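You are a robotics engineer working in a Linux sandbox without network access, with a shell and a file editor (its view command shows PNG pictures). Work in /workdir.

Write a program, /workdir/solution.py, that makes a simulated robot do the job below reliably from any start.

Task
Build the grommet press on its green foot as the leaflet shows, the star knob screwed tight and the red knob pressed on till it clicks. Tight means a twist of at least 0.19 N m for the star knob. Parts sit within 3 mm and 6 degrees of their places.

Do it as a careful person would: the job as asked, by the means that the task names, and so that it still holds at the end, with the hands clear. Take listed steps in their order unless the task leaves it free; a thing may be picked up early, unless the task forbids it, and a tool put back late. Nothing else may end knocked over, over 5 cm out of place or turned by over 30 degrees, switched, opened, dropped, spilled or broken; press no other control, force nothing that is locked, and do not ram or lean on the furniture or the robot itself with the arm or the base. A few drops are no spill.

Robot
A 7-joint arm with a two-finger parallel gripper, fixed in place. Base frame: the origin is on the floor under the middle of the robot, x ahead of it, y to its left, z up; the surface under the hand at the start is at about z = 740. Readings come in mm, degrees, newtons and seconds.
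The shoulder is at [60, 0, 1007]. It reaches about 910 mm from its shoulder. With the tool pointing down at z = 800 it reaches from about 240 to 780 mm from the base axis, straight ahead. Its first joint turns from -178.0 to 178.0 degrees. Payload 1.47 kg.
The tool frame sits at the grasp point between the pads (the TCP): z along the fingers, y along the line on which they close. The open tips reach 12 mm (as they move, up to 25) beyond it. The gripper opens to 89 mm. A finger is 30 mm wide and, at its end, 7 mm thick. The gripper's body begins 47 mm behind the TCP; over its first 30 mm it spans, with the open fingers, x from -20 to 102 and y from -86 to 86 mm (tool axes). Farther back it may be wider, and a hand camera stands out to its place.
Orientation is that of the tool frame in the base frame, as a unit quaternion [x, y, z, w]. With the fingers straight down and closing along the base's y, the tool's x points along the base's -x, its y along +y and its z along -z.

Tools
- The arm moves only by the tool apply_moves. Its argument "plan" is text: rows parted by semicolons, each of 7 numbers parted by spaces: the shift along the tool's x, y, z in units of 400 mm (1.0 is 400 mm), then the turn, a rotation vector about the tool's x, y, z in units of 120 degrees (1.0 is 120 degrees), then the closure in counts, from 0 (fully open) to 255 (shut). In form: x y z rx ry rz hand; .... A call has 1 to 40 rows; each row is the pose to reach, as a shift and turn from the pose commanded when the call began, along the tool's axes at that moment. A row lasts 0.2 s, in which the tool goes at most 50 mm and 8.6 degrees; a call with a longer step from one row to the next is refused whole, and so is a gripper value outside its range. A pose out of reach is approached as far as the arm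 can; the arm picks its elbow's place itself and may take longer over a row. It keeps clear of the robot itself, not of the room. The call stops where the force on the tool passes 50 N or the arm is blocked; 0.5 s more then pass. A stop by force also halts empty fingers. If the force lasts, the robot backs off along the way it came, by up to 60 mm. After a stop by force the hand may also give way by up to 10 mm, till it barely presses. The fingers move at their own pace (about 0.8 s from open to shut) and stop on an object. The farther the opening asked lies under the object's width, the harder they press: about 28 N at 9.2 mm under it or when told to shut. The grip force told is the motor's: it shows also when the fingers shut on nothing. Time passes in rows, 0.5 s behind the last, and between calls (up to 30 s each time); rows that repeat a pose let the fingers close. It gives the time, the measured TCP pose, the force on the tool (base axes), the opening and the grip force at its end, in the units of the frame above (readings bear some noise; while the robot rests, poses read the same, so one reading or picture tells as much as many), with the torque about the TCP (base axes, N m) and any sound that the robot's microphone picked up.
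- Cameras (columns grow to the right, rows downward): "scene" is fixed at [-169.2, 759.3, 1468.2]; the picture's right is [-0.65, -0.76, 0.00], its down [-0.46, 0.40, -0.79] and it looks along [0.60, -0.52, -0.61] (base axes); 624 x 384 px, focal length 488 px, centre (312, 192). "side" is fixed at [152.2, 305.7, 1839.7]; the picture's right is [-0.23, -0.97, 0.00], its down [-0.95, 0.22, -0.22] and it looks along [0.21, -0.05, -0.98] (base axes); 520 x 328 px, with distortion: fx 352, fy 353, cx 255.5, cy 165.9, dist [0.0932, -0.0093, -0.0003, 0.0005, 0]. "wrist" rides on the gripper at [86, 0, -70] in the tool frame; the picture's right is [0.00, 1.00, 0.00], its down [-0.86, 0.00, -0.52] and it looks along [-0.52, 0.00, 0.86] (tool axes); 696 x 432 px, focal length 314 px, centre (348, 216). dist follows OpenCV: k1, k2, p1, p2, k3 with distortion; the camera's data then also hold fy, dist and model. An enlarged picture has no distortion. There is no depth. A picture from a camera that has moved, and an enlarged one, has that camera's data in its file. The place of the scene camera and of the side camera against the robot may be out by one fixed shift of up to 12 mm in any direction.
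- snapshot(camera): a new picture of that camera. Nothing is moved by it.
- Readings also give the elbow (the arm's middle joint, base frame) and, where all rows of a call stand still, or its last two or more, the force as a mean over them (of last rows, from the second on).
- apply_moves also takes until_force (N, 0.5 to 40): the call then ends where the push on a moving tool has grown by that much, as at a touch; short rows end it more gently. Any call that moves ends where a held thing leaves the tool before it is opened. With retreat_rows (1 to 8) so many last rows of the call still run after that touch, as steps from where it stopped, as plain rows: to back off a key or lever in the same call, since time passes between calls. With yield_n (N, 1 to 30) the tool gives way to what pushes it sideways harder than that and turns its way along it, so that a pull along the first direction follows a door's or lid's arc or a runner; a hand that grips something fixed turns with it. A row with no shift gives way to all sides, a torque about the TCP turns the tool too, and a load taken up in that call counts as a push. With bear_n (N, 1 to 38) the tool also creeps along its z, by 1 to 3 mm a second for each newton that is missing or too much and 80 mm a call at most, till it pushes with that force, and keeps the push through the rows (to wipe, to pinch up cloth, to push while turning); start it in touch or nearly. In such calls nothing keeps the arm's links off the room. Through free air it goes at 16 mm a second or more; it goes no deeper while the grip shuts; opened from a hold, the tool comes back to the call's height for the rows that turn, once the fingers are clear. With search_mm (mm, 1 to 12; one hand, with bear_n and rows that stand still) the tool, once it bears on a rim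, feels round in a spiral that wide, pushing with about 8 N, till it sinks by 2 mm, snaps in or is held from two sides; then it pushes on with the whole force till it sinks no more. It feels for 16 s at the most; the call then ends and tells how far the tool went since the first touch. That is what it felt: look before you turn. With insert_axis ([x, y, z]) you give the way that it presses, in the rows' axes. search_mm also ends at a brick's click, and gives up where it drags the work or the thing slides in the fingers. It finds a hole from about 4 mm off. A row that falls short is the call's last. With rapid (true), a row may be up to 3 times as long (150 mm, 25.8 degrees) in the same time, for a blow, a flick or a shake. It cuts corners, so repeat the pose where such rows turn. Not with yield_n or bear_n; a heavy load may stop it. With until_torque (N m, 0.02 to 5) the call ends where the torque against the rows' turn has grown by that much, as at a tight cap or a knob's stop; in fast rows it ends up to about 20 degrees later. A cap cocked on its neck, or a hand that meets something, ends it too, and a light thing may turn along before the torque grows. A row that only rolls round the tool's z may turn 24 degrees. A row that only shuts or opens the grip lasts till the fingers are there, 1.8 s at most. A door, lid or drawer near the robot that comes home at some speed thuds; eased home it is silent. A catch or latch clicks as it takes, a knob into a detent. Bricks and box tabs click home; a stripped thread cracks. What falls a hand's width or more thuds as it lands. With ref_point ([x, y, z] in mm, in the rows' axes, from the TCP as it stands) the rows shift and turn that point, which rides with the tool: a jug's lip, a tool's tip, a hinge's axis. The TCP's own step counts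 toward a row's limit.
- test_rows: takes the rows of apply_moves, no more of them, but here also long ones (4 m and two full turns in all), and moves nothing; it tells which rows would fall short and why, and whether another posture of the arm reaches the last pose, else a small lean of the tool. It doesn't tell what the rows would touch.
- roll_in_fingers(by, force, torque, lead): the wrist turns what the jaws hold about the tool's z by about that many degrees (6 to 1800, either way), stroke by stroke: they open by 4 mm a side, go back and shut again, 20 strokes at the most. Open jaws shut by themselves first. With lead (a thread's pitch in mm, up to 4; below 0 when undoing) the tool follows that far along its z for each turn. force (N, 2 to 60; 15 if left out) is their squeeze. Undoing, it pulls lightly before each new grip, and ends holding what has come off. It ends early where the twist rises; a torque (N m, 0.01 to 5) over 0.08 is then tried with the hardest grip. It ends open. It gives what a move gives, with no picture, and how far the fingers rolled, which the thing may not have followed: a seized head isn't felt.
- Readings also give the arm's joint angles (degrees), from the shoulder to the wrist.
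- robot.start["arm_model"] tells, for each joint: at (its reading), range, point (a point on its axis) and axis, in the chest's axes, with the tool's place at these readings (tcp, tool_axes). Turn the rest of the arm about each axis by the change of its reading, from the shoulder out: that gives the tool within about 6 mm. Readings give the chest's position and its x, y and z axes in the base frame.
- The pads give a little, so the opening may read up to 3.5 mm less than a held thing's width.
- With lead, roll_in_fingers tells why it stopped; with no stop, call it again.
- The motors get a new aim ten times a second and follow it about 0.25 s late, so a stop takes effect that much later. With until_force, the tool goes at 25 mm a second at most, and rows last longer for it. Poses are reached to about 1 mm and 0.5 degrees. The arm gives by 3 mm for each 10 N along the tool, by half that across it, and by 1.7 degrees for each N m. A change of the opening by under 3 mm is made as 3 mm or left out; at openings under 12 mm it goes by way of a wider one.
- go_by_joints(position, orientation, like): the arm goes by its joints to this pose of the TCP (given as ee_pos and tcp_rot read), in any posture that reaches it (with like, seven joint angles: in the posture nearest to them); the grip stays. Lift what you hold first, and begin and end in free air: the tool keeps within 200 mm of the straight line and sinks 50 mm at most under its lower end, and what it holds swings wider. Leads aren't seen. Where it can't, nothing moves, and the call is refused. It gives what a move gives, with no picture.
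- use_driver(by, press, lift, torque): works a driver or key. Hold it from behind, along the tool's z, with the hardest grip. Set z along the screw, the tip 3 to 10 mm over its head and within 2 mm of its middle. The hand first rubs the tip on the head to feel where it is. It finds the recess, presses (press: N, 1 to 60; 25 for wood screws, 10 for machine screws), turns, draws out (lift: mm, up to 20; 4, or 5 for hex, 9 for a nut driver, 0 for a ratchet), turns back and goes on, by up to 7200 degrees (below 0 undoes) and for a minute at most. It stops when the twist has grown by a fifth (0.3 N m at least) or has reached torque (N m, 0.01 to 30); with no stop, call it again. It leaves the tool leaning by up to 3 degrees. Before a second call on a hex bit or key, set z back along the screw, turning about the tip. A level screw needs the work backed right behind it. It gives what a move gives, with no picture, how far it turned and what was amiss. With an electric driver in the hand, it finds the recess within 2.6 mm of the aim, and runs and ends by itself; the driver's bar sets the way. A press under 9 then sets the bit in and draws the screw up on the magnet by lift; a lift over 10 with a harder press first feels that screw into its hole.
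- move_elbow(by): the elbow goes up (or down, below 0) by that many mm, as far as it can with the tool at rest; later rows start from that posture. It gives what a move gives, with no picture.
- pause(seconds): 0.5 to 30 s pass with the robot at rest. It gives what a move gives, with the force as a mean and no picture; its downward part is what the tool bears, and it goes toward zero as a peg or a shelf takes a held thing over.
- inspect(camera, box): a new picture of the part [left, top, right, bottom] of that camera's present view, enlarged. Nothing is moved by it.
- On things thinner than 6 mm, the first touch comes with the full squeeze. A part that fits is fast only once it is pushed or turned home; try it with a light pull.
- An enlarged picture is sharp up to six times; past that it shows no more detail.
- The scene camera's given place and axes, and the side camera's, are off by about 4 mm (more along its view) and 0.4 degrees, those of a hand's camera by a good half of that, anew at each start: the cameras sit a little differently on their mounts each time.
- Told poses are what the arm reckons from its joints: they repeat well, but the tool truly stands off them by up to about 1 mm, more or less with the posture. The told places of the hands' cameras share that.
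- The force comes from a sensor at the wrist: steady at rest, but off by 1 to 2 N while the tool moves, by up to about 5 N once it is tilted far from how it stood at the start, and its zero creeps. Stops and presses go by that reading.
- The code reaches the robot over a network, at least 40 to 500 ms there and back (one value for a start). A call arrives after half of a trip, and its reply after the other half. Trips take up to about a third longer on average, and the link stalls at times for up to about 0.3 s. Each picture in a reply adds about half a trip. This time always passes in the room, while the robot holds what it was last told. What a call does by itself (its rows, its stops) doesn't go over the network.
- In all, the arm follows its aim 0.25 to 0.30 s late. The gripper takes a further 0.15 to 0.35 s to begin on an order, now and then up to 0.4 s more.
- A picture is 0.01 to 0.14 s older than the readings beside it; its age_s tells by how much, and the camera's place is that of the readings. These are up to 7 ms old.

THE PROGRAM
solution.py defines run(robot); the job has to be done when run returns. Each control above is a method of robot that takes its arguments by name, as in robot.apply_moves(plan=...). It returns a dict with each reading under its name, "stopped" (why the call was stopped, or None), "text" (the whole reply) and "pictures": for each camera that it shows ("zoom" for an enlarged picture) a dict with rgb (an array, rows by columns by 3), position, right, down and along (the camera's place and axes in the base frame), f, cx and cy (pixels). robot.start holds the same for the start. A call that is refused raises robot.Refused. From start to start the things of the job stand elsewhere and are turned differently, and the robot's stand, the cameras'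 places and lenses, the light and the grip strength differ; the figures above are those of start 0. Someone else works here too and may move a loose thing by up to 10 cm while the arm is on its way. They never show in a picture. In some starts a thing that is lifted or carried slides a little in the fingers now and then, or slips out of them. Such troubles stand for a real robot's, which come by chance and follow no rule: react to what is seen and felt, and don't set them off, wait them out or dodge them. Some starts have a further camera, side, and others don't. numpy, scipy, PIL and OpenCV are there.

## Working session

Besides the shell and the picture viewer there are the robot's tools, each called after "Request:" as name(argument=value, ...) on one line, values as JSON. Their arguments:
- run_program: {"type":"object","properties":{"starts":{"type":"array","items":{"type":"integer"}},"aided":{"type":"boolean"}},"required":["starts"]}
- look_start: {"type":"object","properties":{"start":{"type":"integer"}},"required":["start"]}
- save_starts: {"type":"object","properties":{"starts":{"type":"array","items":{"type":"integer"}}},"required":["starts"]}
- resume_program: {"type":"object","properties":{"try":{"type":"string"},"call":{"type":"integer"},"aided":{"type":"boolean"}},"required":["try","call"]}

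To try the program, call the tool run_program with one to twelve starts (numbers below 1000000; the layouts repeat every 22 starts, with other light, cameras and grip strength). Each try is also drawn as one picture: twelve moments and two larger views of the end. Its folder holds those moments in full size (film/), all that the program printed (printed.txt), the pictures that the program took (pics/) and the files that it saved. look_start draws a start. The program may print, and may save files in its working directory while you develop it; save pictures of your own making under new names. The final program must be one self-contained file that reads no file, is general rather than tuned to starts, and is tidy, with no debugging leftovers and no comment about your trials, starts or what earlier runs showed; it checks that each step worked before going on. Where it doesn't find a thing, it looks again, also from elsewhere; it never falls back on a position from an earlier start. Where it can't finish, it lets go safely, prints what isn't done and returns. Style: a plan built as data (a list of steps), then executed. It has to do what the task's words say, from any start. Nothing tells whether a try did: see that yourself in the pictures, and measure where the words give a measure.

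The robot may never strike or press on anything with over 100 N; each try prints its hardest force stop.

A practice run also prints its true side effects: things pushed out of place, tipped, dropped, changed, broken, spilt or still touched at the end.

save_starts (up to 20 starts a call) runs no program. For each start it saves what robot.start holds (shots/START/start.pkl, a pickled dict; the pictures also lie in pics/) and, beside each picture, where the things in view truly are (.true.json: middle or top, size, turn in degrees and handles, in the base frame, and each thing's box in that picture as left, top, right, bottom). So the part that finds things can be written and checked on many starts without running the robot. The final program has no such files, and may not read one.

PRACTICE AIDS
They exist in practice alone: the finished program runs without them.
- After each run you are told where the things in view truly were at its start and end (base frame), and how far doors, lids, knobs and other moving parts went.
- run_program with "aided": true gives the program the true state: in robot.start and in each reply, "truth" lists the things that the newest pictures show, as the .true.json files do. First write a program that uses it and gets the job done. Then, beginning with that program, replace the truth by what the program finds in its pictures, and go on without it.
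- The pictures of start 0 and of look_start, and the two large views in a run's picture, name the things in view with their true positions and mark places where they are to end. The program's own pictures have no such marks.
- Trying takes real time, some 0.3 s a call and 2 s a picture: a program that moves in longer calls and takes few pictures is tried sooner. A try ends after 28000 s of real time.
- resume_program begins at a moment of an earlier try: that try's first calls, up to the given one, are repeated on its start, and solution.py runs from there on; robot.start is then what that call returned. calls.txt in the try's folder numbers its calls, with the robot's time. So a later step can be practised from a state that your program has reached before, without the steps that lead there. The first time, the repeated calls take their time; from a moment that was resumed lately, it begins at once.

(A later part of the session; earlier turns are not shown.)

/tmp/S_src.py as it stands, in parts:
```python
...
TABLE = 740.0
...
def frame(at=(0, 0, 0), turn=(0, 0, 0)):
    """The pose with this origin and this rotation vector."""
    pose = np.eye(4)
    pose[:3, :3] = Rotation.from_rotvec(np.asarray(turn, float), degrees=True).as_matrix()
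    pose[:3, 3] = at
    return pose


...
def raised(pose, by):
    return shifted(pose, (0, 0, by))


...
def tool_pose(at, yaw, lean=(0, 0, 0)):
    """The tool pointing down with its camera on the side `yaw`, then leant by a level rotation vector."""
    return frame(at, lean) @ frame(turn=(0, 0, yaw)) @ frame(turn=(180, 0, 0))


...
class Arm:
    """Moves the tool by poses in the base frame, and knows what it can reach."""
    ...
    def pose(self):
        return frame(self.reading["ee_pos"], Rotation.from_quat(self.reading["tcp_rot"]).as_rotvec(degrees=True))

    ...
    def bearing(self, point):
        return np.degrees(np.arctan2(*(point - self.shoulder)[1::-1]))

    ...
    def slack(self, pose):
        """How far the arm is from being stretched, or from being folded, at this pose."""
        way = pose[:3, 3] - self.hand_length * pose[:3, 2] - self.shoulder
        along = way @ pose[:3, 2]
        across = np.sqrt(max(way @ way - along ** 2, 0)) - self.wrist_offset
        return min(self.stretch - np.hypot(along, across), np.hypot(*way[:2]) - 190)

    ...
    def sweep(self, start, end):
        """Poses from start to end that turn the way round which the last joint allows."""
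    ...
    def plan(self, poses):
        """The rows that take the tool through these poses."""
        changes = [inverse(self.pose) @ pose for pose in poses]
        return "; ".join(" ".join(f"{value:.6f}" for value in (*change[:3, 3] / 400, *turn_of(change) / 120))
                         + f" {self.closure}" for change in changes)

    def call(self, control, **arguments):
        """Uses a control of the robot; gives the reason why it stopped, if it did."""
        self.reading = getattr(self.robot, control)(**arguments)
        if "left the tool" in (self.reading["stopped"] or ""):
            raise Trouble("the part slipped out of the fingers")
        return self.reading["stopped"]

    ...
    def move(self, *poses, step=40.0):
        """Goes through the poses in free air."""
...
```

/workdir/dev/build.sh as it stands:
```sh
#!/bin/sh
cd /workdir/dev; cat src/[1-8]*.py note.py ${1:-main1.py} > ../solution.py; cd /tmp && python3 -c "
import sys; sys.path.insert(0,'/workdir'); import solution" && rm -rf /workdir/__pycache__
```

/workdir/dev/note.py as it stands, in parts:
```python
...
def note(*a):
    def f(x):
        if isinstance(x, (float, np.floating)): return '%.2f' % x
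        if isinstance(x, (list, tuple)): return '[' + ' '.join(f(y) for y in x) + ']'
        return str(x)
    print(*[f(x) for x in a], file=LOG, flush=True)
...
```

```bash
cd /workdir; cat dev/src/55_planner.py dev/src/60_build.py; cat dev/note.py dev/exp1.py dev/exp2.py dev/show.py dev/tools.py dev/t7.py
```

```text
# ---------------------------------------------------------------- planning grasps and ways

# Where a part is to go: the poses to choose from, the height that the fingers must stay above,
# how far over its place it may be let go, and what a degree of lean costs there.
Goal = namedtuple("Goal", "poses floor spare fuss")
# The part's pose, the tool's pose in the part's frame, the part's width, and the opening to come with.
Grasp = namedtuple("Grasp", "merit pose hold width opening")


def bite_limit(pose, width, floor):
    """How far the fingertips may go on from this pose before a corner of theirs comes down to the floor."""
    return (pose[2, 3] - Hand.PAD * abs(pose[2, 0]) - (width / 2 + 16) * abs(pose[2, 1]) - floor) / -pose[2, 2]


def lean_of(pose):
    return 180 - tilt_of(pose)


class Planner:
    """Chooses grasps and ways that keep the hand clear of what stands on the table."""

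    ROOMY, BITE, STEEPEST, NO_WAY = 16.0, 12.0, 61.0, -30.0

    def __init__(self, arm, bench):
        self.arm, self.bench = arm, bench

    def room(self, pose, hand, points, rise):
        """The merit of coming straight down to a tool pose: mostly the gap that it leaves to the points."""
        slack, roll = min(self.arm.slack(pose), self.arm.slack(raised(pose, rise))), abs(self.arm.roll(pose))
        lowest = apply(pose, hand.corners)[:, 2].min()
        if slack < 4 or roll > self.arm.ROLL_LIMIT or lowest < TABLE + 1:
            return -99.0
        points = points[points[:, 2] > lowest - 0.5]
        gap = min(hand.clearance(raised(pose, by), points, self.ROOMY) for by in np.linspace(0, rise, int(rise / 25) + 2))
        return gap - 4 * ramp(slack, 15, 4) - 6 * ramp(roll, 140, 172) - roll / 200 - 60 * (gap < 1.4)

    def near(self, part, pose):
        points = self.bench.points(part)
        return points[np.linalg.norm(points[:, :2] - pose[:2, 3], axis=1) < 330]

    def short_of(self, goal, hold, width):
        """How far over its place the part has to stay for the fingers to keep above the goal's floor."""
        pose = goal.poses[0] @ hold
        return max(0.0, (Hand.tip(width) - bite_limit(pose, width, goal.floor)) * -pose[2, 2])

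    def destination(self, part, goal, hold, width):
        """The goal's pose that leaves the hand most room, with its merit."""
        hand, short, points = Hand(width + 10), self.short_of(goal, hold, width), self.near(part, goal.poses[0])
        return max(((self.room(raised(pose @ hold, short), hand, points, 75) - short / 2, pose) for pose in goal.poses),
                   key=lambda option: option[0])

    def holds(self, part, grips, goal):
        """The holds that suit the part both where it lies and at its goal, as grasps with their own merits."""
        points, found = self.bench.points(part), {}
        for grip, pose, side in product(grips, part.twins(self.bench.poses[part]), (1, -1)):
            middle, across = apply(pose, grip.at), side * pose[:3, :3] @ grip.axis
            if abs(across[2]) > 0.4 or abs(goal.poses[0][2, :3] @ grip.axis) > 0.2:
                continue
            down = unit(across[2] * across - UP)
            upright = frame(middle)
            upright[:3, :3] = np.column_stack([np.cross(across, down), across, down])
            under = points[(np.linalg.norm(points[:, :2] - middle[:2], axis=1) < 20) & (points[:, 2] < middle[2] - 3), 2]
            ground = under.max(initial=TABLE) + 1.8
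            for lean, offset in product(span(60, 5), (0, 4, -4, 8, -8)):
                here = upright @ frame(turn=(0, lean, 0)) @ frame((offset, 0, 0))
                there = goal.poses[0] @ inverse(pose) @ here
                if max(lean_of(here), lean_of(there)) > self.STEEPEST or (offset and lean_of(here) + lean_of(there) < 22):
                    continue
                limit = bite_limit(there, grip.width, goal.floor)
                bite = min(self.BITE, bite_limit(here, grip.width, ground), max(limit, min(5, limit - goal.spare / there[2, 2])))
                if bite >= 2:
                    tool = here @ frame((0, 0, bite - Hand.tip(grip.width)))
                    merit = 1.5 * min(bite, 6) - abs(offset) / 4 - 20 * abs(across[2]) - lean_of(here) / 20 - goal.fuss * lean_of(there)
                    found[(np.round(tool, 1) + 0).tobytes()] = Grasp(merit, pose, inverse(pose) @ tool, grip.width, None)
        return sorted(found.values(), key=lambda grasp: -grasp.merit)

    def grasp(self, part, grips, goal):
        """The grasp that leaves the hand most room both where the part lies and where it goes; None if none does."""
        points, own = self.near(part, self.bench.poses[part]), apply(self.bench.poses[part], part.skin)
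        best, hands, rooms = Grasp(self.NO_WAY, *[None] * 4), {}, {}
        for grasp in self.holds(part, grips, goal):
            if grasp.merit + 1.1 * self.ROOMY <= best.merit:
                break
            tool = grasp.pose @ grasp.hold
            for gap in (9, 4):
                opening = grasp.width + 2 * gap
                hand = hands.get(opening) or hands.setdefault(opening, Hand(opening))
                rise = self.rise(part, grasp.pose, tool)
                here = self.room(tool, hand, points, rise)
                bound = grasp.merit - (9 - gap) + here + (here + self.ROOMY) / 20
                if bound <= best.merit or min(hand.clearance(raised(tool, by), own, 3) for by in np.arange(0, rise, 15)) < 2:
                    continue
                key = (np.round(grasp.hold, 1) + 0).tobytes()
                if key not in rooms:
                    rooms[key] = self.destination(part, goal, grasp.hold, grasp.width)[0]
                merit = grasp.merit - (9 - gap) + min(here, rooms[key]) + (here + rooms[key]) / 20
                if merit > best.merit:
                    best = grasp._replace(merit=merit, opening=opening)
        if best.pose is not None:
            note("grasp", part.name, best.merit, "roll", self.arm.roll(best.pose @ best.hold), "lean", lean_of(best.pose @ best.hold),
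                 lean_of(goal.poses[0] @ best.hold), "hold", best.hold[:3, 3], "opening", best.opening, "slack", self.arm.slack(best.pose @ best.hold))
            return best
        return None

    @staticmethod
    def rise(part, pose, tool):
        """How far over this tool pose the fingertips are well above the part."""
        return apply(pose, part.corners)[:, 2].max() + 22 - apply(tool, [(x, 0, 25) for x in (-15, 15)])[:, 2].min()

    def clear_height(self, pose, hand, load, points):
        """The lowest height of the tool at which the hand and its load pass well clear of everything."""
        lowest = apply(pose, np.vstack([hand.corners, load]))[:, 2].min()
        for height in pose[2, 3] + TABLE - lowest + np.arange(22, 400, 12):
            there = raised(pose, height - pose[2, 3])
            hit = False
            if len(load):
                box = apply(inverse(there), points)
                hit = ((box > load.min(0) - 18) & (box < load.max(0) + 18)).all(1).any()
            if not hit and hand.clearance(there, points, 18.0) >= 18:
                break
        return height

    def way(self, goal, part=None, hold=None):
        """Poses up, across and down to a goal. A part is carried no higher than it takes to pass over what's on the way."""
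        hand, points = Hand(self.arm.opening), self.bench.points(part)
        load = np.zeros((0, 3)) if part is None else apply(inverse(hold), part.corners)
        poses = [self.arm.pose] + self.arm.sweep(self.arm.pose, goal)
        heights = np.array([self.clear_height(pose, hand, load, points) for pose in poses])
        if part is None:
            heights[:] = max(heights.max(), TABLE + 160, min(poses[0][2, 3], goal[2, 3]))
        else:
            foot = apply(self.bench.poses[FOOT], FOOT.skin)[:, :2]
            for index, pose in enumerate(poses):
                if np.linalg.norm(foot - apply(pose @ inverse(hold), part.middle)[:2], axis=1).min() < 45:
                    heights[index] = max(heights[index], goal[2, 3])
        way = []
        for index in range(1, len(poses)):
            height = heights[max(index - 2, 0):index + 2].max()
            for pose in poses[index - 1:index + 1]:
                pose = self.arm.within_reach(raised(pose, height - pose[2, 3]), 3)
                if not way or np.abs(pose - way[-1]).max() > 1e-3:
                    way.append(pose)
        return way + [goal]


# ---------------------------------------------------------------- picking and fitting

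# `at`: the part's place on the thing that takes it; `depth`: how far it slides in;
# `floor`: how far down the seated part the fingers may reach; `finish`: what is done to it once it is on.
Step = namedtuple("Step", "part onto at depth floor finish")


class Builder:
    """Picks the parts and fits them."""

    HOVER = 24.0

    def __init__(self, robot):
        self.arm = Arm(robot)
        self.eye = Eye(self.arm)
        self.bench = Bench(self.arm, self.eye)
        self.planner = Planner(self.arm, self.bench)
        self.poses = self.bench.poses
        self.part = self.hold = None

    @property
    def held(self):
        """The pose of the part in the hand."""
        return self.arm.pose @ inverse(self.hold)

    def travel(self, goal):
        self.arm.move(*self.planner.way(goal, self.part, self.hold), step=25.0 if self.part else 45.0)

    def seat(self, step):
        seat = self.poses[step.onto] @ frame(step.at)
        return Goal(step.part.twins(seat), seat[2, 3] + step.floor, 0.0, 0.5)

    def measure(self, part, reach):
        """Corrects the pose of a resting part from a close picture."""
        pose = self.poses[part]
        view = self.bench.look_closely(part, pose, reach + 5)
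        turn = 0 if not part.period and part is not SPRING and tilt_of(pose) < 5 else 1.5 * reach
        if part is SPRING and reach > 3:
            pose = max((search(part, pose @ frame(turn=(0, 0, spin)), [view], (reach, reach, 0, 0, 0, 0), 0.7)
                        for spin in range(0, 360, 20)), key=lambda pose: edge_score(part, pose, [view], 0.3))
        pose = fitted(part, pose, [view], (reach, reach, 0, 0, 0, turn), 0.7, spread=(0.7, 0.7, 0.3, 0, 0, min(turn, 3)))
        score = edge_score(part, pose, [view])
        note("measure", part.name, pose[:3, 3], yaw_of(pose), "moved", (pose - self.poses[part])[:3, 3], "score", score, keep(view, (part, pose)))
        if score < 0.45:
            raise Trouble(f"the {part.name} isn't where it was seen")
        self.poses[part] = pose
        return pose

    def pick(self, part, grasp):
        arm = self.arm
        rise = self.planner.rise(part, grasp.pose, grasp.pose @ grasp.hold)
        self.travel(raised(grasp.pose @ grasp.hold, rise))
        arm.grip(grasp.opening)
        tool = part.twin_like(self.measure(part, 7), grasp.pose) @ grasp.hold
        arm.lower(tool, rise - 9, rise - 18)
        if arm.feel(tool, 5):
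            raise Trouble(f"the fingers met something beside the {part.name}")
        pose = self.measure(part, 2)
        note("miss", (inverse(arm.pose) @ part.twin_like(pose, grasp.pose) @ grasp.hold)[:3, 3])
        width = arm.grip(0)
        note("width", width, state(arm))
        if abs(width - grasp.width) > 3:
            raise Trouble(f"the fingers didn't close on the {part.name}")
        self.part, self.hold = part, inverse(pose) @ arm.pose
        self.hold = self.hold @ frame((0, apply(inverse(arm.pose), apply(pose, part.middle))[1], 0))
        if arm.feel(raised(arm.pose, 8 + (36 - POCKETS[part][2, 3] if part in POCKETS else 0)), 25):
            raise Trouble(f"the {part.name} didn't come free")

    def check_hold(self):
        """Measures how the part sits in the fingers, where it may have slid and swung."""
        part, pose, axes = self.part, self.held, self.arm.pose[:3, :3]
        view = self.bench.look_closely(part, raised(pose, -3), 10)
        view.others = []
        spread = (0.7, 0.3, 0.7, 0.3, 1.5, 0.5 if part.period else 0)
        found = [fitted(part, pose, [view], (1.5, 0, 1.5, 0, 0, 0), 0.5, axes, spread),
                 fitted(part, raised(pose, -5), [view], (5, 0, 8, 0, 9, 0), 0.8, axes, spread)]
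        scores = [edge_score(part, pose, [view]) for pose in found]
        best = found[int(scores[1] > scores[0] + 0.02)]
        change = inverse(self.arm.pose) @ best @ self.hold
        note("in hand", part.name, (apply(best, part.middle) - apply(pose, part.middle)) @ axes, turn_of(change), scores, keep(view, (part, best)))
        if max(scores) < 0.45:
            raise Trouble(f"the {part.name} sits askew in the fingers")
        self.hold = inverse(best) @ self.arm.pose

    def check_target(self, step, seat):
        """The seat, corrected by a picture of the thing that takes the part."""
        onto, pose = step.onto, self.poses[step.onto]
        self.poses[self.part] = self.held
        view = self.bench.look_at(onto, seat[:3, 3] + min(step.depth, 60) * UP, 70 if onto is FOOT else 50)
        view.cover(self.part, self.held)
        found = refine(onto, pose, [view], (0.7, 0.7, 0.4, 0, 0, 0.4 if onto.period else 0))
        score = edge_score(onto, found, [view])
        note("target", onto.name, (found @ inverse(pose) @ seat - seat)[:3, 3], yaw_of(found) - yaw_of(pose), score, keep(view, (onto, found)))
        return found @ inverse(pose) @ seat if score > 0.45 else seat

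    def bring(self, step):
        """Carries the part over its seat and lines it up there; gives the seat."""
        seat = self.planner.destination(step.part, self.seat(step), self.hold, self.arm.opening)[1]
        self.travel(raised(seat @ self.hold, step.depth + self.HOVER))
        self.check_hold()
        seat = self.check_target(step, seat)
        self.arm.lower(seat @ self.hold, step.depth + 14, step.depth + 5)
        note("over", (inverse(seat) @ self.held)[:3, 3], state(self.arm))
        return seat

    def insert(self, step, seat):
        self.arm.feel(raised(seat @ self.hold, -3), 15)
        gap = inverse(seat) @ self.held
        note("inserted", gap[:3, 3], turn_of(gap), state(self.arm), self.arm.reading["stopped"])

    def release(self, width):
        part, pose = self.part, self.held
        self.arm.grip(width + 14)
        self.part = self.hold = None
        self.arm.feel(raised(self.arm.pose, self.planner.rise(part, pose, self.arm.pose)), 8)

    def fit(self, step):
        part = step.part
        grasp = self.planner.grasp(part, GRIPS[part][:1], self.seat(step))
        if grasp is None:
            raise Trouble(f"there's no room to take the {part.name}")
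        self.pick(part, grasp)
        seat = self.bring(step)
        self.insert(step, seat)
        self.poses[part] = seat
        if step.finish:
            step.finish(self, step)
        self.release(grasp.width)
        self.measure(part, 4)
        self.bench.built.append(part)

    def screw(self, step):
        for _ in range(4):
            stopped = self.arm.call("roll_in_fingers", by=1440, force=20, torque=0.3, lead=1.5)
            note("screw", state(self.arm), {k: v for k, v in self.arm.reading.items() if k in ("stopped", "fingers rolled", "strokes", "sound")})
            if stopped:
                break

    def click(self, step):
        self.arm.feel(raised(self.arm.pose, -35), 38)
        note("click", state(self.arm), self.arm.reading["text"])


PLAN = (Step(DIE, FOOT, (THROAT, 0, 18), 14, 15.8, None),
        Step(RISER, FOOT, (0, 0, 16), 114, 48, None),
        Step(HEAD, FOOT, (0, 0, 80), 50, 6, None),
        Step(STAR, FOOT, (0, 0, 114), 16, 6, Builder.screw),
        Step(SPRING, HEAD, (THROAT, 0, 34), 5, 8, None),
        Step(RAM, HEAD, (THROAT, 0, -18), 82, 60, None),
        Step(PALM, RAM, (0, 0, 87.5), 14.5, 4, Builder.click))


import pickle, time
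np.set_printoptions(precision=2, suppress=True, linewidth=200)
LOG = open('log.txt', 'w')
KEPT = []
def note(*a):
    def f(x):
        if isinstance(x, (float, np.floating)): return '%.2f' % x
        if isinstance(x, (list, tuple)): return '[' + ' '.join(f(y) for y in x) + ']'
        return str(x)
    print(*[f(x) for x in a], file=LOG, flush=True)
def pack(v): return dict(png=cv2.imencode('.png',v.rgb)[1], pose=v.pose, f=v.f, centre=v.centre, free=cv2.imencode('.png',v.free)[1])
def keep(view, *items):
    KEPT.append(dict(view=pack(view), items=[(s.name, p) for s, p in items]))
    pickle.dump(KEPT[-1], open('kept%03d.pkl' % (len(KEPT) - 1), 'wb'))
    return 'k%d' % (len(KEPT) - 1)
def state(arm):
    r = arm.reading
    return 't=%.0f at %s F %s T %s op %.1f gf %.0f j %s' % (r['clock'], np.array(r['ee_pos']), np.array(r.get('mean force', r['ft_force'])), np.array(r['wrist_torque']), r['opening'], r['grip_force'], np.round(r['joint angles']).astype(int))
def truth(robot, part):
    for t in robot.snapshot(camera='wrist').get('truth', []):
        if part.name.split()[0].replace('red','palm') in t['name'] and 'holder' not in t['name']: note('TRUTH', t)
def extra(r): return {k: v for k, v in r.items() if k not in ('truth','pictures','text','clock','ee_pos','tcp_rot','ft_force','wrist_torque','opening','grip_force','joint angles','elbow','chest position','chest axes','mean force',"joints allow a turn about the tool's z of")}
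def run(robot):
    b = Builder(robot); arm = b.arm
    b.bench.find_foot(); b.bench.calibrate(); b.bench.survey()
    for step in PLAN[:3]:
        note('==', step.part.name, state(arm))
        grasp = b.planner.grasp(step.part, GRIPS[step.part][:1], b.seat(step))
        b.pick(step.part, grasp)
        seat = b.bring(step)
        entry = {DIE: 14, RISER: 97, HEAD: 33}[step.part]
        def rep(w):
            gap = inverse(seat) @ b.held; note('   ', w, gap[:3, 3], turn_of(gap), state(arm)[:90], extra(arm.reading))
        for off in ((1.5, 0), (0, 2.5)):
            for how in ('force', 'yield', 'search'):
                s = seat @ frame((*off, 0))
                arm.lower(s @ b.hold, entry + 8, entry + 4)
                goal = raised(s @ b.hold, max(entry - 20, -2))
                note(off, how)
                if how == 'force': arm.feel(goal, 20); rep('a')
                if how == 'yield': arm.feel(goal, 15, yield_n=2); rep('a')
                if how == 'search':
                    arm.feel(goal, 5); rep('a')
                    arm.call('apply_moves', plan=arm.plan([arm.pose] * 3), bear_n=10, search_mm=4); rep('b')
                arm.move(raised(arm.pose, entry + 12 - (inverse(seat) @ b.held)[2, 3]), step=8)
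        arm.lower(seat @ b.hold, entry + 8, entry + 4)
        arm.feel(raised(seat @ b.hold, -3), 15, yield_n=2); rep('final')
        b.poses[step.part] = seat
        b.release(grasp.width); b.measure(step.part, 4); b.bench.built.append(step.part)
NAMES={DIE:'brass die',RISER:'square riser',HEAD:'press head',STAR:'star knob',SPRING:'return spring',RAM:'steel ram',PALM:'palm knob'}
def run(robot):
    b = Builder(robot); arm = b.arm; rng=np.random.default_rng(int(abs(robot.start['ee_pos'][0])*10+abs(robot.start['ee_pos'][1])*100))
    b.bench.find_foot(); b.bench.calibrate(); b.bench.survey()
    T={}
    def see(r):
        for t in r.get('truth',[]): T[t['name']]=t
    for step in PLAN:
        part=step.part
        try:
            grasp = b.planner.grasp(part, GRIPS[part][:1], b.seat(step))
            if grasp is None: continue
            b.pick(part, grasp)
            pts=b.bench.points(part)
            spots=apply(b.bench.site,grid(np.arange(-120,-40,20.),span(300,20),[0]))
            spots=spots[np.linalg.norm(spots[:,:2]-arm.shoulder[:2],axis=1)>330]
            d=np.array([np.linalg.norm(pts[:,:2]-s[:2],axis=1).min() for s in spots])
            s=spots[np.argmax(np.minimum(d,110)+rng.uniform(0,20,len(d)))]
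            h=rng.uniform(35,90); tool=arm.pose; off=tool[:3,3]-b.held[:3,3]
            goal=tool_pose((*s[:2],TABLE+h+off[2]),arm.bearing(s)+rng.uniform(-90,90))@frame(turn=(0,rng.uniform(-30,10),0))
            b.travel(goal)
            try: arm.grip(80)
            except Trouble: pass
            note('dropped',part.name,h)
        except Trouble as e:
            note('TROUBLE',part.name,e,state(arm))
        b.part=b.hold=None
        robot.pause(seconds=3); arm.grip(88)
        arm.move(arm.within_reach(raised(arm.pose,TABLE+280-arm.pose[2,3])))
        see(robot.snapshot(camera='wrist'))
        t=T.get(NAMES[part]); note(t)
        if t: b.poses[part]=standing(*t['centre'][:2])@part.resting((0,0,0))
    vs=b.bench.overviews(); sc=robot.snapshot(camera='scene'); see(sc); close={}
    for part,n in NAMES.items():
        if n not in T: continue
        p=np.array(T[n]['centre'])
        if p[2]<700: continue
        old=b.poses.pop(part); close[part.name]=[]
        for pose in b.bench.viewpoints(p):
            b.bench.go_high(pose); close[part.name].append(pack(b.eye.look(p,part.radius+25)))
        see(robot.snapshot(camera='wrist')); b.poses[part]=old
    note({n:t.get('tilt') for n,t in T.items()})
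    pickle.dump(dict(views=[pack(v) for v in vs],close=close,poses={s.name:p for s,p in b.poses.items()},site=b.bench.site,truth={p.name:T.get(n) for p,n in NAMES.items()},scene=sc['pictures']['scene']),open('drops.pkl','wb'))
from tools import *
S=load(50)
run=sys.argv[1]; ks=[int(k) for k in sys.argv[2:]] or range(len(glob.glob(f'/workdir/runs/{run}/kept*.pkl')))
names={s.name:s for s in vars(S).values() if isinstance(s,S.Shape)}
ims=[]
for k in ks:
    d=pickle.load(open(f'/workdir/runs/{run}/kept{k:03d}.pkl','rb')); v=unpack(S,d['view'])
    im=draw(v,[(names[n],p) for n,p in d['items']]); cv2.putText(im,f'k{k}',(5,25),0,0.8,(0,255,255),2); ims.append(im)
n=len(ims); sheet(ims,1 if n<2 else 2 if n<=6 else 3 if n<=12 else 4,'/workdir/tmp/a.png',None if n<=6 else (464,288) if n<=12 else (348,216))
import sys, glob, pickle, types, numpy as np, cv2
def load(upto=99):
    m=types.ModuleType('S'); src=''.join(open(f).read() for f in sorted(glob.glob('/workdir/dev/src/*.py')) if int(f.split('/')[-1][:2])<=upto)
    open('/tmp/S_src.py','w').write(src); sys.modules['S']=m
    exec(compile(src,'/tmp/S_src.py','exec'),m.__dict__); return m
def draw(view,items,scale=1.0,cols=((0,255,255),(255,0,255),(255,128,0),(0,255,0),(0,0,255),(255,255,0),(255,255,255)),gamma=0.8):
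    im=(255*(view.rgb[:,:,::-1]/255.)**gamma).astype(np.uint8)
    im=cv2.resize(im,None,fx=scale,fy=scale,interpolation=cv2.INTER_CUBIC)
    for i,(sh,pose) in enumerate(items):
        _,px,_=view.edges(sh,pose)
        for u in px: cv2.circle(im,tuple(np.round(((u+.5)*scale-.5)*8).astype(int)),7,cols[i%len(cols)],-1,cv2.LINE_AA,3)
    return im
def sheet(ims,cols,path,size=None):
    if size: ims=[cv2.resize(i,size,interpolation=cv2.INTER_AREA) for i in ims]
    while len(ims)%cols: ims=ims+[np.zeros_like(ims[0])]
    cv2.imwrite(path,np.vstack([np.hstack(ims[i:i+cols]) for i in range(0,len(ims),cols)]))
def unpack(S,d):
    P=d['pose']; v=S.View(dict(rgb=cv2.imdecode(d['png'],1),f=d['f'],cx=d['centre'][0]+.5,cy=d['centre'][1]+.5,position=P[:3,3],right=P[:3,0],down=P[:3,1],along=P[:3,2]))
    v.free=cv2.imdecode(d['free'],0); return v
from tools import *
S=load(30); from S import *
np.set_printoptions(precision=2,suppress=True,linewidth=150)
def K(run,k):
    d=pickle.load(open(f'/workdir/runs/{run}/kept{k:03d}.pkl','rb')); return unpack(S,d['view']), d['items'][0][1]
if __name__=='__main__':
    vs=[K('009_start0',k)[0] for k in (24,25)]; p0=K('009_start0',24)[1]
    res=[]
    for turns in (5,5.5,6,6.5,7):
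      for R,w,h in ((9.2,1,30),(9.3,.9,30)):
        sh=Shape('s','steel',0,Coil(R,w,h,turns))
        ps=[search(sh,p0@frame(turn=(0,0,a)),vs,(3,3,0,0,0,0),.5) for a in range(0,360,20)]
        p=max(ps,key=lambda p:edge_score(sh,p,vs,.25)); p=refine(sh,p,vs,(.5,.5,.3,0,0,8),(.5,.35,.25,.2))
        res.append((edge_score(sh,p,vs),turns,R,w,p,sh)); print(res[-1][:4],p[:3,3],yaw_of(p))
    r=max(res,key=lambda r:r[0]); sheet([draw(v,[(r[5],r[4])]) for v in vs],2,'/workdir/tmp/a.png')
```

```bash
cd /workdir; ls runs; ls start0 start0/pics; cat runs/009_start0/log.txt | cut -c1-260; echo; cat runs/012_start10/log.txt | cut -c1-260; grep -h TROUBLE runs/012*/log.txt | cut -c1-250; nproc
```

```text
002_start0
003_start2
004_start0
005_start0
007_start0
007_start1
007_start10
007_start11
007_start2
007_start3
007_start4
007_start5
007_start6
007_start7
007_start8
007_start9
008_start0
009_start0
010_start1
011_start2
011_start3
011_start4
011_start5
011_start6
011_start7
011_start8
011_start9
012_start10
012_start25
012_start28
012_start4
012_start5
012_start7
start0:
pics

start0/pics:
000_scene.json
000_scene.png
000_side.json
000_side.png
000_wrist.json
000_wrist.png
foot [0.77 0.40]
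calibrate [520.77 190.36 740.  ] 90.25 [ 0.06 -2.47  3.3 ] [-0.03  0.06  0.03] [0.74 0.77 0.75 0.71] [[-0.34  0.49 -4.2 ] [ 0.35  0.02 -4.23] [ 0.35 -0.36 -4.1 ] [-0.36 -0.15 -3.59]]
spot holder [1.50 0.97 0.91 0.76]
spot red knob [1.52 1.06 0.65 0.57]
spot head [1.26 0.85 0.88 0.64 1.42 0.87 0.86 0.65]
spot riser [1.48 0.96 0.69 0.76]
spot star knob [1.73 0.85 0.70 0.60]
spot spring [1.29 0.96 0.73 0.74]
== die t=41 at [ 388.6  331.3 1080.1] F [ 0.3 -0.3 -0.1] T [0.04 0.04 0.  ] op 88.8 gf 0 j [ 148    8 -108  101    8   82 -107]
grasp die 17.44 roll 11.33 lean [-0. -0.  0.] opening 40 slack 107.48
measure die [521.79 406.73 761.98] 52.73 score 0.76 k0
measure die [521.94 406.75 761.95] 52.73 score 0.74 k1
miss [0.1  0.22 0.1 ]
width 21.50 t=64 at [521.6 406.8 803.2] F [ 0.23 -0.22 -0.04] T [0.03 0.02 0.  ] op 21.5 gf 28 j [ 84  59 -62  86  54  68 -40]
measure die [521.92 406.73 761.96] 52.73 score 0.68 k2
hold [-0.14 -0.3  -0.09]
lifted t=67 at [521.1 406.6 828.9] F [ 0.4 -0.4 -0.7] T [0.05 0.05 0.  ] op 21.5 gf 28 j [ 84  57 -63  86  52  70 -39]
in hand die [ 0.07 -0.24 -0.27] [0.04 0.54 0.  ] 0.48 0.77 k3
target foot [-0.02 -0.47 -0.18] [ 0.    0.   -0.01] 0.71 k4
over [ 0.15 -0.17 18.78] t=73 at [520.1 270.3 818.1] F [ 0.   0.  -0.6] T [-0.01 -0.01  0.  ] op 21.5 gf 28 j [ 88  49 -69 109  53  61 -63]
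inserted [ 0.08  0.06 11.98] [ 0.07 -0.12  0.12] t=75 at [520.1 270.1 811.3] F [-1.  -0.3 -0.4] T [0.03 0.01 0.  ] op 21.5 gf 28 j [ 87  49 -67 109  53  60 -64] stopped in row 4: the force on the tool changed by as much as was asked; the commanded pose now lie
released t=79 at [520.3 270.4 844.7] F [ 0.2 -0.3 -0.1] T [ 0.03  0.02 -0.01] op 35.5 gf 0 j [ 89  46 -70 109  49  63 -62]
measure die [520.48 270.21 757.82] 60.24 score 0.76 k5
== riser t=79 at [520.3 270.4 844.7] F [ 0.2 -0.3 -0.1] T [ 0.03  0.02 -0.01] op 35.5 gf 0 j [ 89  46 -70 109  49  63 -62]
grasp riser 6.81 roll -77.12 lean [-0.  0.  0.] opening 50 slack 183.64
measure riser [589.94  91.21 739.87] -67.15 score 0.81 k6
measure riser [589.78  91.47 739.84] -67.09 score 0.84 k7
miss [-0.7  -0.06  0.01]
width 32.00 t=95 at [590.1  90.9 815. ] F [0.29 0.02 0.18] T [0.   0.02 0.  ] op 32.0 gf 28 j [ 71  64 -80 107  67  74  37]
measure riser [590.32  91.82 739.88] -67.14 score 0.83 k8
hold [ 0.76  0.56 -0.27]
lifted t=97 at [590.1  91.6 826.9] F [ 0.3 -0.3 -0.7] T [0.03 0.04 0.  ] op 32.0 gf 28 j [ 72  64 -82 106  67  76  37]
in hand riser [ 0.05 -0.02 -0.11] [-0.01 -0.2  -0.01] 0.38 0.38 k9
target foot [ 0.08 -0.18  0.12] [ 0.    0.   -0.01] 0.70 k10
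over [  0.65  -0.41 119.15] t=104 at [522.2 189.5 950.5] F [ 0.  -0.4 -0.5] T [ 0.04 -0.01  0.  ] op 32.0 gf 28 j [ 94  46 -92 109  48  79 -12]
inserted [-0.55  0.59 97.36] [-0.01  0.39  0.23] t=107 at [521.9 190.5 928.7] F [ 0.  -0.4  0.2] T [ 0.1   0.12 -0.01] op 32.0 gf 28 j [ 93  47 -90 110  49  78 -12] stopped in row 7: the force on the tool changed by as much as was asked; the commanded pose now
released t=111 at [522.1 189.2 962.8] F [ 0.6 -0.3 -0.1] T [ 0.02  0.08 -0.01] op 46.0 gf 0 j [ 94  46 -93 107  46  81 -11]
measure riser [520.91 190.59 756.08] -0.24 score 0.59 k11
== head t=111 at [522.1 189.2 962.8] F [ 0.6 -0.3 -0.1] T [ 0.02  0.08 -0.01] op 46.0 gf 0 j [ 94  46 -93 107  46  81 -11]
grasp head 17.23 roll -67.10 lean [-0.  0.  0.] opening 40 slack 192.80
measure head [574.35 -46.41 740.08] -76.22 score 0.65 k12
measure head [574.61 -47.   740.18] -76.14 score 0.67 k13
miss [ 0.79  0.58 -1.03]
width 22.00 t=126 at [584.7 -85.9 774.7] F [-0.03 -0.38 -0.02] T [0.14 0.16 0.06] op 22.0 gf 27 j [ 51  65 -75 109  69  69  26]
measure head [575.33 -46.8  740.29] -76.03 score 0.64 k14
hold [-0.79  0.34  0.94]
lifted t=128 at [583.9 -85.9 787. ] F [ 0.5 -0.1 -2.9] T [-0.01  0.05  0.  ] op 22.0 gf 28 j [ 52  64 -76 109  68  70  26]
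in hand head [-0.15 -0.09  0.09] [0.02 0.16 0.03] 0.35 0.36 k15
target foot [ 0.4  -0.21  0.11] [ 0.  0. -0.] 0.72 k16
over [ 0.2   0.52 54.89] t=139 at [520.5 231.4 909.2] F [ 0.2 -0.5 -2.6] T [0.06 0.02 0.01] op 22.0 gf 28 j [ 90  32 -73 110  34  64 -88]
inserted [ 0.35  1.18 33.43] [ 0.13  0.23 -0.05] t=141 at [520.  231.5 887.8] F [-0.9 -0.3 -2.9] T [ 0.02  0.12 -0.07] op 22.0 gf 28 j [ 88  33 -70 112  36  61 -88] stopped in row 7: the force on the tool changed by as much as was asked; the commanded pose now
released t=146 at [521.4 231.5 937. ] F [ 0.3 -0.3 -0.2] T [0.03 0.03 0.  ] op 35.5 gf 0 j [ 91  30 -75 108  31  67 -86]
measure head [515.48 190.04 820.11] 85.75 score 0.34 k17
== star knob t=146 at [521.4 231.5 937. ] F [ 0.3 -0.3 -0.2] T [0.03 0.03 0.  ] op 35.5 gf 0 j [ 91  30 -75 108  31  67 -86]
grasp star knob 17.21 roll 73.38 lean [-0. -0.  0.] opening 54.40 slack 199.70
measure star knob [434.99 106.57 740.06] 88.70 score 0.61 k18
measure star knob [435.08 106.35 740.14] 88.60 score 0.54 k19
miss [ 0.14 -0.22 -0.27]
width 36.00 t=160 at [434.9 106.2 772.7] F [ 0.16 -0.28  0.16] T [ 0.03  0.   -0.01] op 36.0 gf 28 j [ 86  21 -66 144  36  33 -99]
measure star knob [435.72 106.42 740.16] 89.02 score 0.51 k20
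hold [-0.24 -0.82  0.09]
lifted t=162 at [434.8 106.9 784.9] F [ 0.3 -0.1  0.1] T [ 0.01  0.04 -0.01] op 36.0 gf 28 j [ 90  19 -71 144  33  34 -97]
in hand star knob [ 0.19  0.05 -0.22] [ 0.    0.06 -0.  ] 0.40 0.46 k21
target foot [ 0.25 -0.13  0.21] [0.   0.   0.04] 0.72 k22
over [ 0.05 -0.12 20.93] t=170 at [520.3 191.1 907.9] F [ 0.4 -0.2 -0.2] T [0.02 0.05 0.  ] op 36.0 gf 28 j [ 92  36 -81 113  39  66 -35]
inserted [-0.19 -0.66  8.94] [-0.19  0.13  0.07] t=172 at [520.3 190.5 895.9] F [ 0.2 -0.3  0.9] T [0.03 0.09 0.03] op 36.0 gf 28 j [ 91  36 -79 114  40  64 -36] stopped in row 5: the force on the tool changed by as much as was asked; the commanded pose now li
screw t=240 at [519.8 190.3 891. ] F [ 0.25 -0.31 -0.31] T [0.09 0.05 0.  ] op 54.5 gf 0 j [ 91  35 -78 115  40  63 175] {'stopped': None, 'clock': 239.9, 'ee_pos': [519.8, 190.3, 891.0], 'tcp_rot': [0.007, 1.0, 0.001, -0.001], 'ft_force': [0.4, -0.7, -0.2], '
screw t=305 at [519.7 190.1 886.2] F [ 0.35 -0.2   0.11] T [-0.01  0.05  0.01] op 54.5 gf 0 j [ 83  22 -65 118  25  54 175] {'stopped': None, 'clock': 305.2, 'ee_pos': [519.7, 190.1, 886.2], 'tcp_rot': [-0.078, 0.997, 0.007, 0.007], 'ft_force': [0.3, 0.0, 0.4]
screw t=331 at [519.8 190.5 885.2] F [ 0.29 -0.08  0.15] T [0.01 0.01 0.  ] op 54.5 gf 0 j [ 59  13 -38 119  10  51 103] {'stopped': 'the twist at the wrist rose to the torque asked for', 'clock': 331.4, 'ee_pos': [519.8, 190.5, 885.2], 'tcp_rot': [0.718, -0.6
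released t=335 at [519.5 190.1 921.6] F [ 0.1 -0.4  0.1] T [ 0.06  0.03 -0.01] op 50.5 gf 0 j [ 59   9 -39 116   7  56 106]
measure star knob [520.42 190.22 854.24] 30.76 score 0.47 k23
== spring t=335 at [519.5 190.1 921.6] F [ 0.1 -0.4  0.1] T [ 0.06  0.03 -0.01] op 50.5 gf 0 j [ 59   9 -39 116   7  56 106]
grasp spring 17.58 roll 1.60 lean [-0. -0.  0.] opening 38.40 slack 210.84
measure spring [351.84 276.93 740.  ] 45.00 score 0.61 k24
measure spring [352.46 277.2  740.03] 45.00 score 0.59 k25
miss [ 0.9  -0.24 -0.36]
width 20.80 t=351 at [352.  276.5 775.4] F [ 0.19 -0.41  0.15] T [0.04 0.03 0.  ] op 20.8 gf 28 j [ 71  10 -27 143   9  28  -8]
measure spring [351.57 275.59 740.06] 45.00 score 0.46 k26
hold [ 0.94 -0.34  0.09]
lifted t=354 at [352.  277.6 787.4] F [ 0.5 -0.6  0. ] T [0.08 0.07 0.  ] op 20.8 gf 27 j [ 72   8 -27 143   7  30  -6]
in hand spring [-0.32  0.04  0.18] [-0.01  0.48 -0.  ] 0.47 0.58 k27
target head [ 0.28  0.02 -0.  ] [ 0.    0.   -0.02] 0.40 k28
over [-0.02 -0.3   9.42] t=360 at [522.3 270.5 898.7] F [ 0.4 -0.8  0.5] T [0.11 0.06 0.  ] op 20.5 gf 28 j [ 64  20 -37 108  14  56  -5]
inserted [ 0.56 -0.03 -0.38] [0.02 0.01 0.01] t=362 at [522.7 271.  888.9] F [-0.4 -0.6  3.6] T [-0.02  0.1   0.  ] op 20.5 gf 28 j [ 64  20 -37 109  15  55  -6] None
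released t=366 at [522.6 271.  925.9] F [ 0.3 -0.3 -0.1] T [0.03 0.05 0.  ] op 34.5 gf 0 j [ 64  17 -37 106  12  60  -4]
measure spring [521.92 270.47 854.11] 25.73 score 0.56 k29
== ram t=366 at [522.6 271.  925.9] F [ 0.3 -0.3 -0.1] T [0.03 0.05 0.  ] op 34.5 gf 0 j [ 64  17 -37 106  12  60  -4]
grasp ram 7.76 roll -7.10 lean [-0. -0.  0.] opening 42 slack 56.94
measure ram [529.99 466.05 744.98] 37.73 score 0.62 k30
measure ram [529.71 465.81 744.93] 37.73 score 0.61 k31
miss [-0.74  0.81  0.31]
width 23.50 t=380 at [529.7 466.9 844.6] F [ 0.44 -0.08  0.19] T [0.02 0.1  0.  ] op 23.5 gf 28 j [ 60  48 -25  70  20  66  -3]
measure ram [529.55 466.42 744.93] 37.73 score 0.56 k32
hold [ 0.41 -0.29 -0.42]
lifted t=384 at [529.8 467.  888.1] F [ 0.3 -0.1 -1.3] T [0.   0.05 0.  ] op 23.5 gf 28 j [ 61  46 -27  67  21  71  -3]
in hand ram [-0.21 -0.12  0.07] [-0.14 -0.08  0.  ] 0.66 0.71 k33
target head [ 0.2  -0.1  -0.02] [ 0.    0.   -0.02] 0.31 k34
over [-0.47 -0.07 87.13] t=391 at [521.4 270.4 988.8] F [ 0.4 -0.2 -1.1] T [0.01 0.07 0.  ] op 23.5 gf 28 j [ 62  14 -36  99   9  70  -2]
inserted [-0.33  0.58 -0.77] [ 0.35  0.09 -0.17] t=396 at [522.  270.4 900.9] F [-1.6 -1.1  4. ] T [-0.01  0.11 -0.01] op 23.5 gf 28 j [ 62  20 -36 107  15  58  -5] None
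released t=401 at [522.2 270.9 947.2] F [ 0.5 -0.2  0.3] T [ 0.02  0.08 -0.01] op 37.5 gf 0 j [ 63  16 -36 103  12  64  -3]
measure ram [521.94 270.93 802.07] 25.73 score 0.54 k35
== red knob t=401 at [522.2 270.9 947.2] F [ 0.5 -0.2  0.3] T [ 0.02  0.08 -0.01] op 37.5 gf 0 j [ 63  16 -36 103  12  64  -3]
grasp red knob 17.57 roll -2.91 lean [-0. -0.  0.] opening 62 slack 75.51
measure red knob [356.83 577.16 740.14] 60.00 score 0.86 k36
measure red knob [356.7  577.26 740.26] 60.00 score 0.74 k37
miss [-0.04 -0.2   0.24]
width 43.50 t=416 at [356.9 577.1 773.4] F [ 0.49 -0.11  0.23] T [-0.03  0.07  0.  ] op 43.5 gf 28 j [ 76  50 -18  79  17  54  -6]
measure red knob [357.18 577.   740.31] 60.00 score 0.66 k38
hold [-0.05 -0.29  0.6 ]
lifted t=418 at [356.5 577.1 785.3] F [ 0.  -0.4 -0.2] T [0.05 0.01 0.  ] op 43.5 gf 29 j [ 76  48 -18  79  16  55  -6]
TROUBLE the arm stopped on its way: stopped in row 10: the held thing left the tool; the commanded pose is now the measured one t=421 at [414.1 471.5 962.6] F [ 0.4 -0.1  0.2] T [0.   0.06 0.01] op 4.0 gf 3 j [ 73  25 -25  87  11  70  -3]
TRUTH {'name': 'palm knob', 'centre': [634.0, 695.0, 758.0], 'size': [44.0, 44.0, 33.0], 'yaw': 55.0, 'tilt': 58, 'foot_top_z': [731.0, 786.0]}
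spot holder [1.58 0.96 0.96 0.66]
spot red knob [1.21 0.59 0.67 0.51]
TROUBLE there's no room to take the red knob t=454 at [ 389.1  330.8 1078.9] F [ 0.4 -0.1  0.3] T [0.01 0.06 0.  ] op 80.5 gf 0 j [  64   -2  -19  101   -1   81 -100]
TRUTH {'name': 'palm knob', 'centre': [634.0, 695.0, 758.0], 'size': [44.0, 44.0, 33.0], 'yaw': 55.0, 'tilt': 58, 'foot_top_z': [731.0, 786.0]}
spot holder [1.58 0.97 0.95 0.65]
spot red knob [1.25 0.58 0.70 0.52]

foot [0.79 0.41]
calibrate [618.98  90.41 740.  ] 89.88 [1.06 0.18 2.48] [-0.04  0.16  0.12] [0.75 0.80 0.76 0.74] [[ 2.21  0.97 -2.07] [ 0.63 -2.39 -2.18] [-2.32 -0.64 -2.47] [-0.53  2.06 -1.4 ]]
spot holder [1.57 0.92 0.88 0.64]
spot red knob [1.51 0.97 0.83 0.83]
spot head [1.50 0.75 0.69 0.73 1.35 0.75 0.82 0.71]
spot riser [1.50 0.92 0.75 0.70]
spot star knob [1.62 0.82 0.60 0.56]
spot spring [1.07 0.85 0.88 0.67]
grasp die 25.09 roll 57.40 lean 0.00 0.00 hold [ 0.   -0.   41.15] opening 40 slack 100.67
measure die [595.56 317.13 762.04] -61.93 moved [ 0.42 -0.18  0.04] score 0.76 k0
measure die [595.66 317.35 762.04] -61.93 moved [ 0.1   0.22 -0.  ] score 0.74 k1
miss [-0.25  0.17 -0.29]
width 21.40 t=63 at [595.7 317.4 802.8] F [-0.38 -0.36  0.05] T [ 0.04 -0.06  0.01] op 21.4 gf 28 j [164 -83 -92  82 -82  90 -22]
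dropped die 37.56
{'name': 'brass die', 'centre': [463.0, -137.0, 750.0], 'size': [22.0, 22.0, 29.0], 'yaw': 148.0, 'tilt': 65, 'foot_top_z': [732.0, 768.0]}
grasp riser 13.79 roll -18.08 lean 0.00 0.00 hold [ 0.    0.   72.85] opening 50 slack 231.70
measure riser [524.41 154.76 740.09] 90.66 moved [ 0.07 -0.07  0.09] score 0.87 k2
measure riser [524.27 154.9  740.19] 90.70 moved [-0.14  0.14  0.1 ] score 0.91 k3
miss [ 0.37 -0.4  -0.14]
width 32.00 t=97 at [523.7 154.6 813.1] F [-0.17 -0.17 -0.13] T [0.02 0.02 0.  ] op 32.0 gf 28 j [128 -75 -90 117 -76  83  64]
dropped riser 35.30
{'name': 'square riser', 'centre': [558.0, -145.0, 772.0], 'size': [32.0, 32.0, 64.0], 'yaw': -88.0, 'tilt': 0, 'foot_top_z': [740.0, 804.0]}
grasp head 20.35 roll 30.00 lean 0.00 0.00 hold [41.    0.   31.35] opening 40 slack 120.49
measure head [628.77 -28.96 739.87] 29.53 moved [ 0.74  0.12 -0.13] score 0.75 k4
measure head [628.91 -29.39 739.89] 29.50 moved [ 0.14 -0.43  0.02] score 0.72 k5
miss [-0.2   0.34 -0.54]
width 21.80 t=130 at [664.6  -8.8 771.1] F [-0.36 -0.25  0.21] T [ 0.08 -0.25  0.  ] op 21.8 gf 28 j [128 -83 -95  89 -84  85   7]
dropped head 67.70
{'name': 'press head', 'centre': [490.0, 199.0, 759.0], 'size': [116.0, 36.0, 39.0], 'yaw': -132.0, 'tilt': 0, 'foot_top_z': [740.0, 779.0]}
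grasp star knob 26.49 roll -5.62 lean 0.00 0.00 hold [ 0.    0.   30.62] opening 54.50 slack 227.20
measure star knob [476.96 -22.3  740.12] 52.37 moved [ 0.55 -0.18  0.12] score 0.79 k6
measure star knob [476.85 -22.33 740.29] 52.45 moved [-0.11 -0.03  0.17] score 0.75 k7
miss [-0.51 -0.4  -0.61]
width 35.90 t=161 at [477.3 -22.7 770.4] F [ 0.   -0.04  0.07] T [0.01 0.01 0.  ] op 35.9 gf 28 j [ 96 -83 -91 132 -85  85  56]
dropped star knob 88.53
{'name': 'star knob', 'centre': [115.0, -240.0, 12.0], 'size': [42.0, 36.0, 24.0], 'yaw': -102.0, 'tilt': 0, 'foot_top_z': [0.0, 24.0]}
grasp spring 25.88 roll 137.57 lean 0.00 0.00 hold [ 0.    0.   33.42] opening 38.60 slack 58.49
measure spring [708.36 148.85 740.  ] -36.27 moved [-0.78  0.62  0.  ] score 0.68 k8
measure spring [708.27 148.98 739.99] -36.20 moved [-0.09  0.13 -0.01] score 0.68 k9
miss [ 0.69  0.15 -0.31]
width 20.30 t=189 at [708.8 148.6 773.9] F [-0.03 -0.43 -0.28] T [ 0.1  -0.01 -0.01] op 20.3 gf 27 j [ 155  -89  -89   68  -90   91 -108]
dropped spring 48.67
{'name': 'return spring', 'centre': [510.0, -50.0, 755.0], 'size': [21.0, 20.0, 30.0], 'yaw': -135.0, 'tilt': 0, 'foot_top_z': [740.0, 770.0]}
grasp ram 26.56 roll 6.92 lean 0.00 0.00 hold [ 0.    0.   98.25] opening 42 slack 90.57
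measure ram [567.07 370.12 744.97] -61.93 moved [ 0.16 -0.14 -0.03] score 0.77 k10
measure ram [567.03 370.09 744.98] -61.93 moved [-0.04 -0.02  0.02] score 0.75 k11
miss [-0.69  0.05 -0.43]
width 23.80 t=223 at [567.3 370.7 843.5] F [-0.21  0.1  -0.04] T [ 0.06  0.04 -0.01] op 23.8 gf 28 j [170 -77 -92  79 -76  90  26]
dropped ram 75.06
{'name': 'steel ram', 'centre': [495.0, 115.0, 791.0], 'size': [24.0, 24.0, 102.0], 'yaw': -171.0, 'tilt': 0, 'foot_top_z': [740.0, 842.0]}
grasp red knob 24.62 roll 146.17 lean 0.00 0.00 hold [ 0.    0.   32.69] opening 62 slack 38.28
measure red knob [710.06 221.79 740.01] 0.00 moved [0.68 0.39 0.01] score 0.87 k12
measure red knob [710.36 221.37 740.1 ] 0.00 moved [ 0.3  -0.42  0.09] score 0.74 k13
miss [ 0.02 -0.86  0.41]
width 42.50 t=259 at [710.7 222.3 773. ] F [ 0.16 -0.31  0.22] T [0.05 0.02 0.  ] op 42.5 gf 28 j [ 167  -88  -92   57  -87   90 -121]
dropped red knob 43.88
TROUBLE head the head isn't where it was seen t=134 at [ 540.6 -117.   825.4] F [-0.3   0.06  0.7 ] T [-0.02 -0.05  0.  ] op 40.5 gf 0 j [  35   25  -51  120   27   47 -116]
TROUBLE riser the part slipped out of the fingers t=106 at [577.  242.9 911.5] F [ 0.3  0.4 -0.4] T [-0.06  0.03  0.01] op 6.4 gf 2 j [ 80  58 -83  92  57  84 -15]
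TROUBLE star knob the fingers met something beside the star knob t=175 at [ 481.4 -244.9  796. ] F [-0.4  1.3  1.9] T [-0.05  0.   -0.04] op 54.3 gf 0 j [ -6  20 -25 124  14  38  12]
TROUBLE head the head isn't where it was seen t=127 at [366.5 -54.4 825.8] F [-0.08 -0.17  0.2 ] T [ 0.04 -0.03  0.  ] op 40.3 gf 0 j [  98   51 -105  155   58   61  -44]
2
```

View /workdir/start0/pics/000_scene.png

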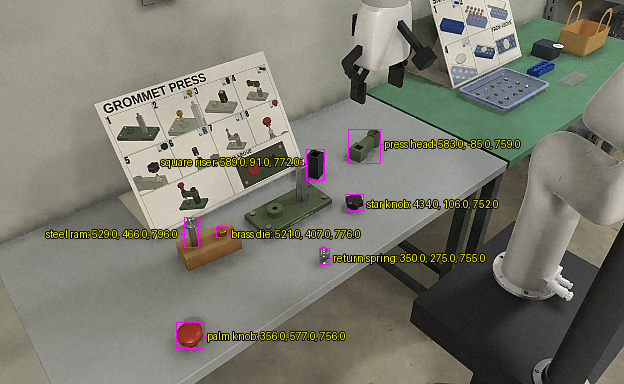

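```bash
cd /workdir/dev; cat > exp3.py <<'EOF'
def run(robot):
    arm=Arm(robot); note(robot.start['arm_model']['range'], arm.hand_length, arm.wrist_offset, arm.stretch, arm.shoulder)
    def J(w): note(w, np.round(arm.pose[:3,3]), 'roll', arm.roll(arm.pose), np.round(arm.reading['joint angles']).astype(int), 'elbow', np.round(arm.reading['elbow']), 't', arm.reading['clock'])
    def byj(p):
        q=Rotation.from_matrix(p[:3,:3]).as_quat()
        arm.call('go_by_joints', position=list(p[:3,3]), orientation=list(q), like=[arm.bearing(p[:3,3]),0,0,100,0,90,-arm.roll(p)])
    J('start')
    home=tool_pose((450,150,1080),20)
    byj(home); J('home'); note(arm.reading['text'])
    for at,roll in (((450,150,1080),140),((450,150,1080),-140),((420,100,930),0),((420,100,930),150),((420,100,930),-150),((600,0,930),0),((400,400,930),60),((400,-200,930),-60),((450,150,1080),0)):
        p=tool_pose(at,arm.bearing(np.array(at))+roll); arm.move(*arm.sweep(arm.pose,p)); J('swept')
    byj(home); J('home')
    for r in (350,450,550,650,750):
        at=np.array([60+(r-60)*np.cos(.3),(r-60)*np.sin(.3),TABLE+35]); b=arm.bearing(at)
        for lean in (55,-35):
            out=[]
            for roll in range(-150,180,30):
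                p=tool_pose(at,b+roll)@frame(turn=(0,lean,0))
                rows=arm.sweep(arm.pose,raised(p,100))+[p]
                rows=rows[::2][:38]+[p]
                t=robot.test_rows(plan=arm.plan(rows))
                out.append('%d:%s/%d'%(roll,'X' if 'would fall short' in t else 'ok',arm.slack(p)))
                if 'would fall short' in t and arm.slack(p)>10: note('     ',roll,t['text'][:300])
            note(r,lean,'cam up' if p[2,0]>0 else 'cam down',' '.join(out))
EOF
./build.sh exp3.py
```

```text
(no output)
```

Request:
run_program(starts=[2], aided=true)

```text
start 2: the program ran to its end; ended at 78 s after 124 calls; force stops 0; side effects: none; picture: runs/013_start2/film.png
truly, at the start (base frame, mm): brass die middle [612.0, -132.0, 776.0], turned -110.0 degrees; square riser middle [294.0, -248.0, 772.0], turned -59.0 degrees; press head middle [453.0, -375.0, 759.0], turned 39.0 degrees; return spring middle [546.0, -17.0, 755.0], turned 91.0 degrees; steel ram middle [633.0, -75.0, 796.0], turned -110.0 degrees; star knob middle [269.0, -425.0, 752.0], turned -74.0 degrees; palm knob middle [589.0, -230.0, 757.0], turned -171.0 degrees; leaflet middle [658.0, -373.0, 873.0], turned -135.0 degrees; light switch rocker middle [767.0, -413.0, 1193.0], turned to 7.0 degrees (shut -7.0, open 7.0)
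truly, at the end (base frame, mm): brass die middle [612.0, -132.0, 776.0], turned -110.0 degrees; square riser middle [294.0, -248.0, 772.0], turned -59.0 degrees; press head middle [453.0, -375.0, 759.0], turned 39.0 degrees; return spring middle [546.0, -17.0, 755.0], turned 91.0 degrees; steel ram middle [633.0, -75.0, 796.0], turned -110.0 degrees; star knob middle [269.0, -425.0, 752.0], turned -74.0 degrees; palm knob middle [589.0, -230.0, 757.0], turned -171.0 degrees; die holder middle [623.0, -103.0, 758.0], turned -110.0 degrees
truly, parts that move: light switch rocker turns from -7 (shut) to 7 (open) degrees: 7 at the start, 7 to 7 on the way, 7 at the end
```

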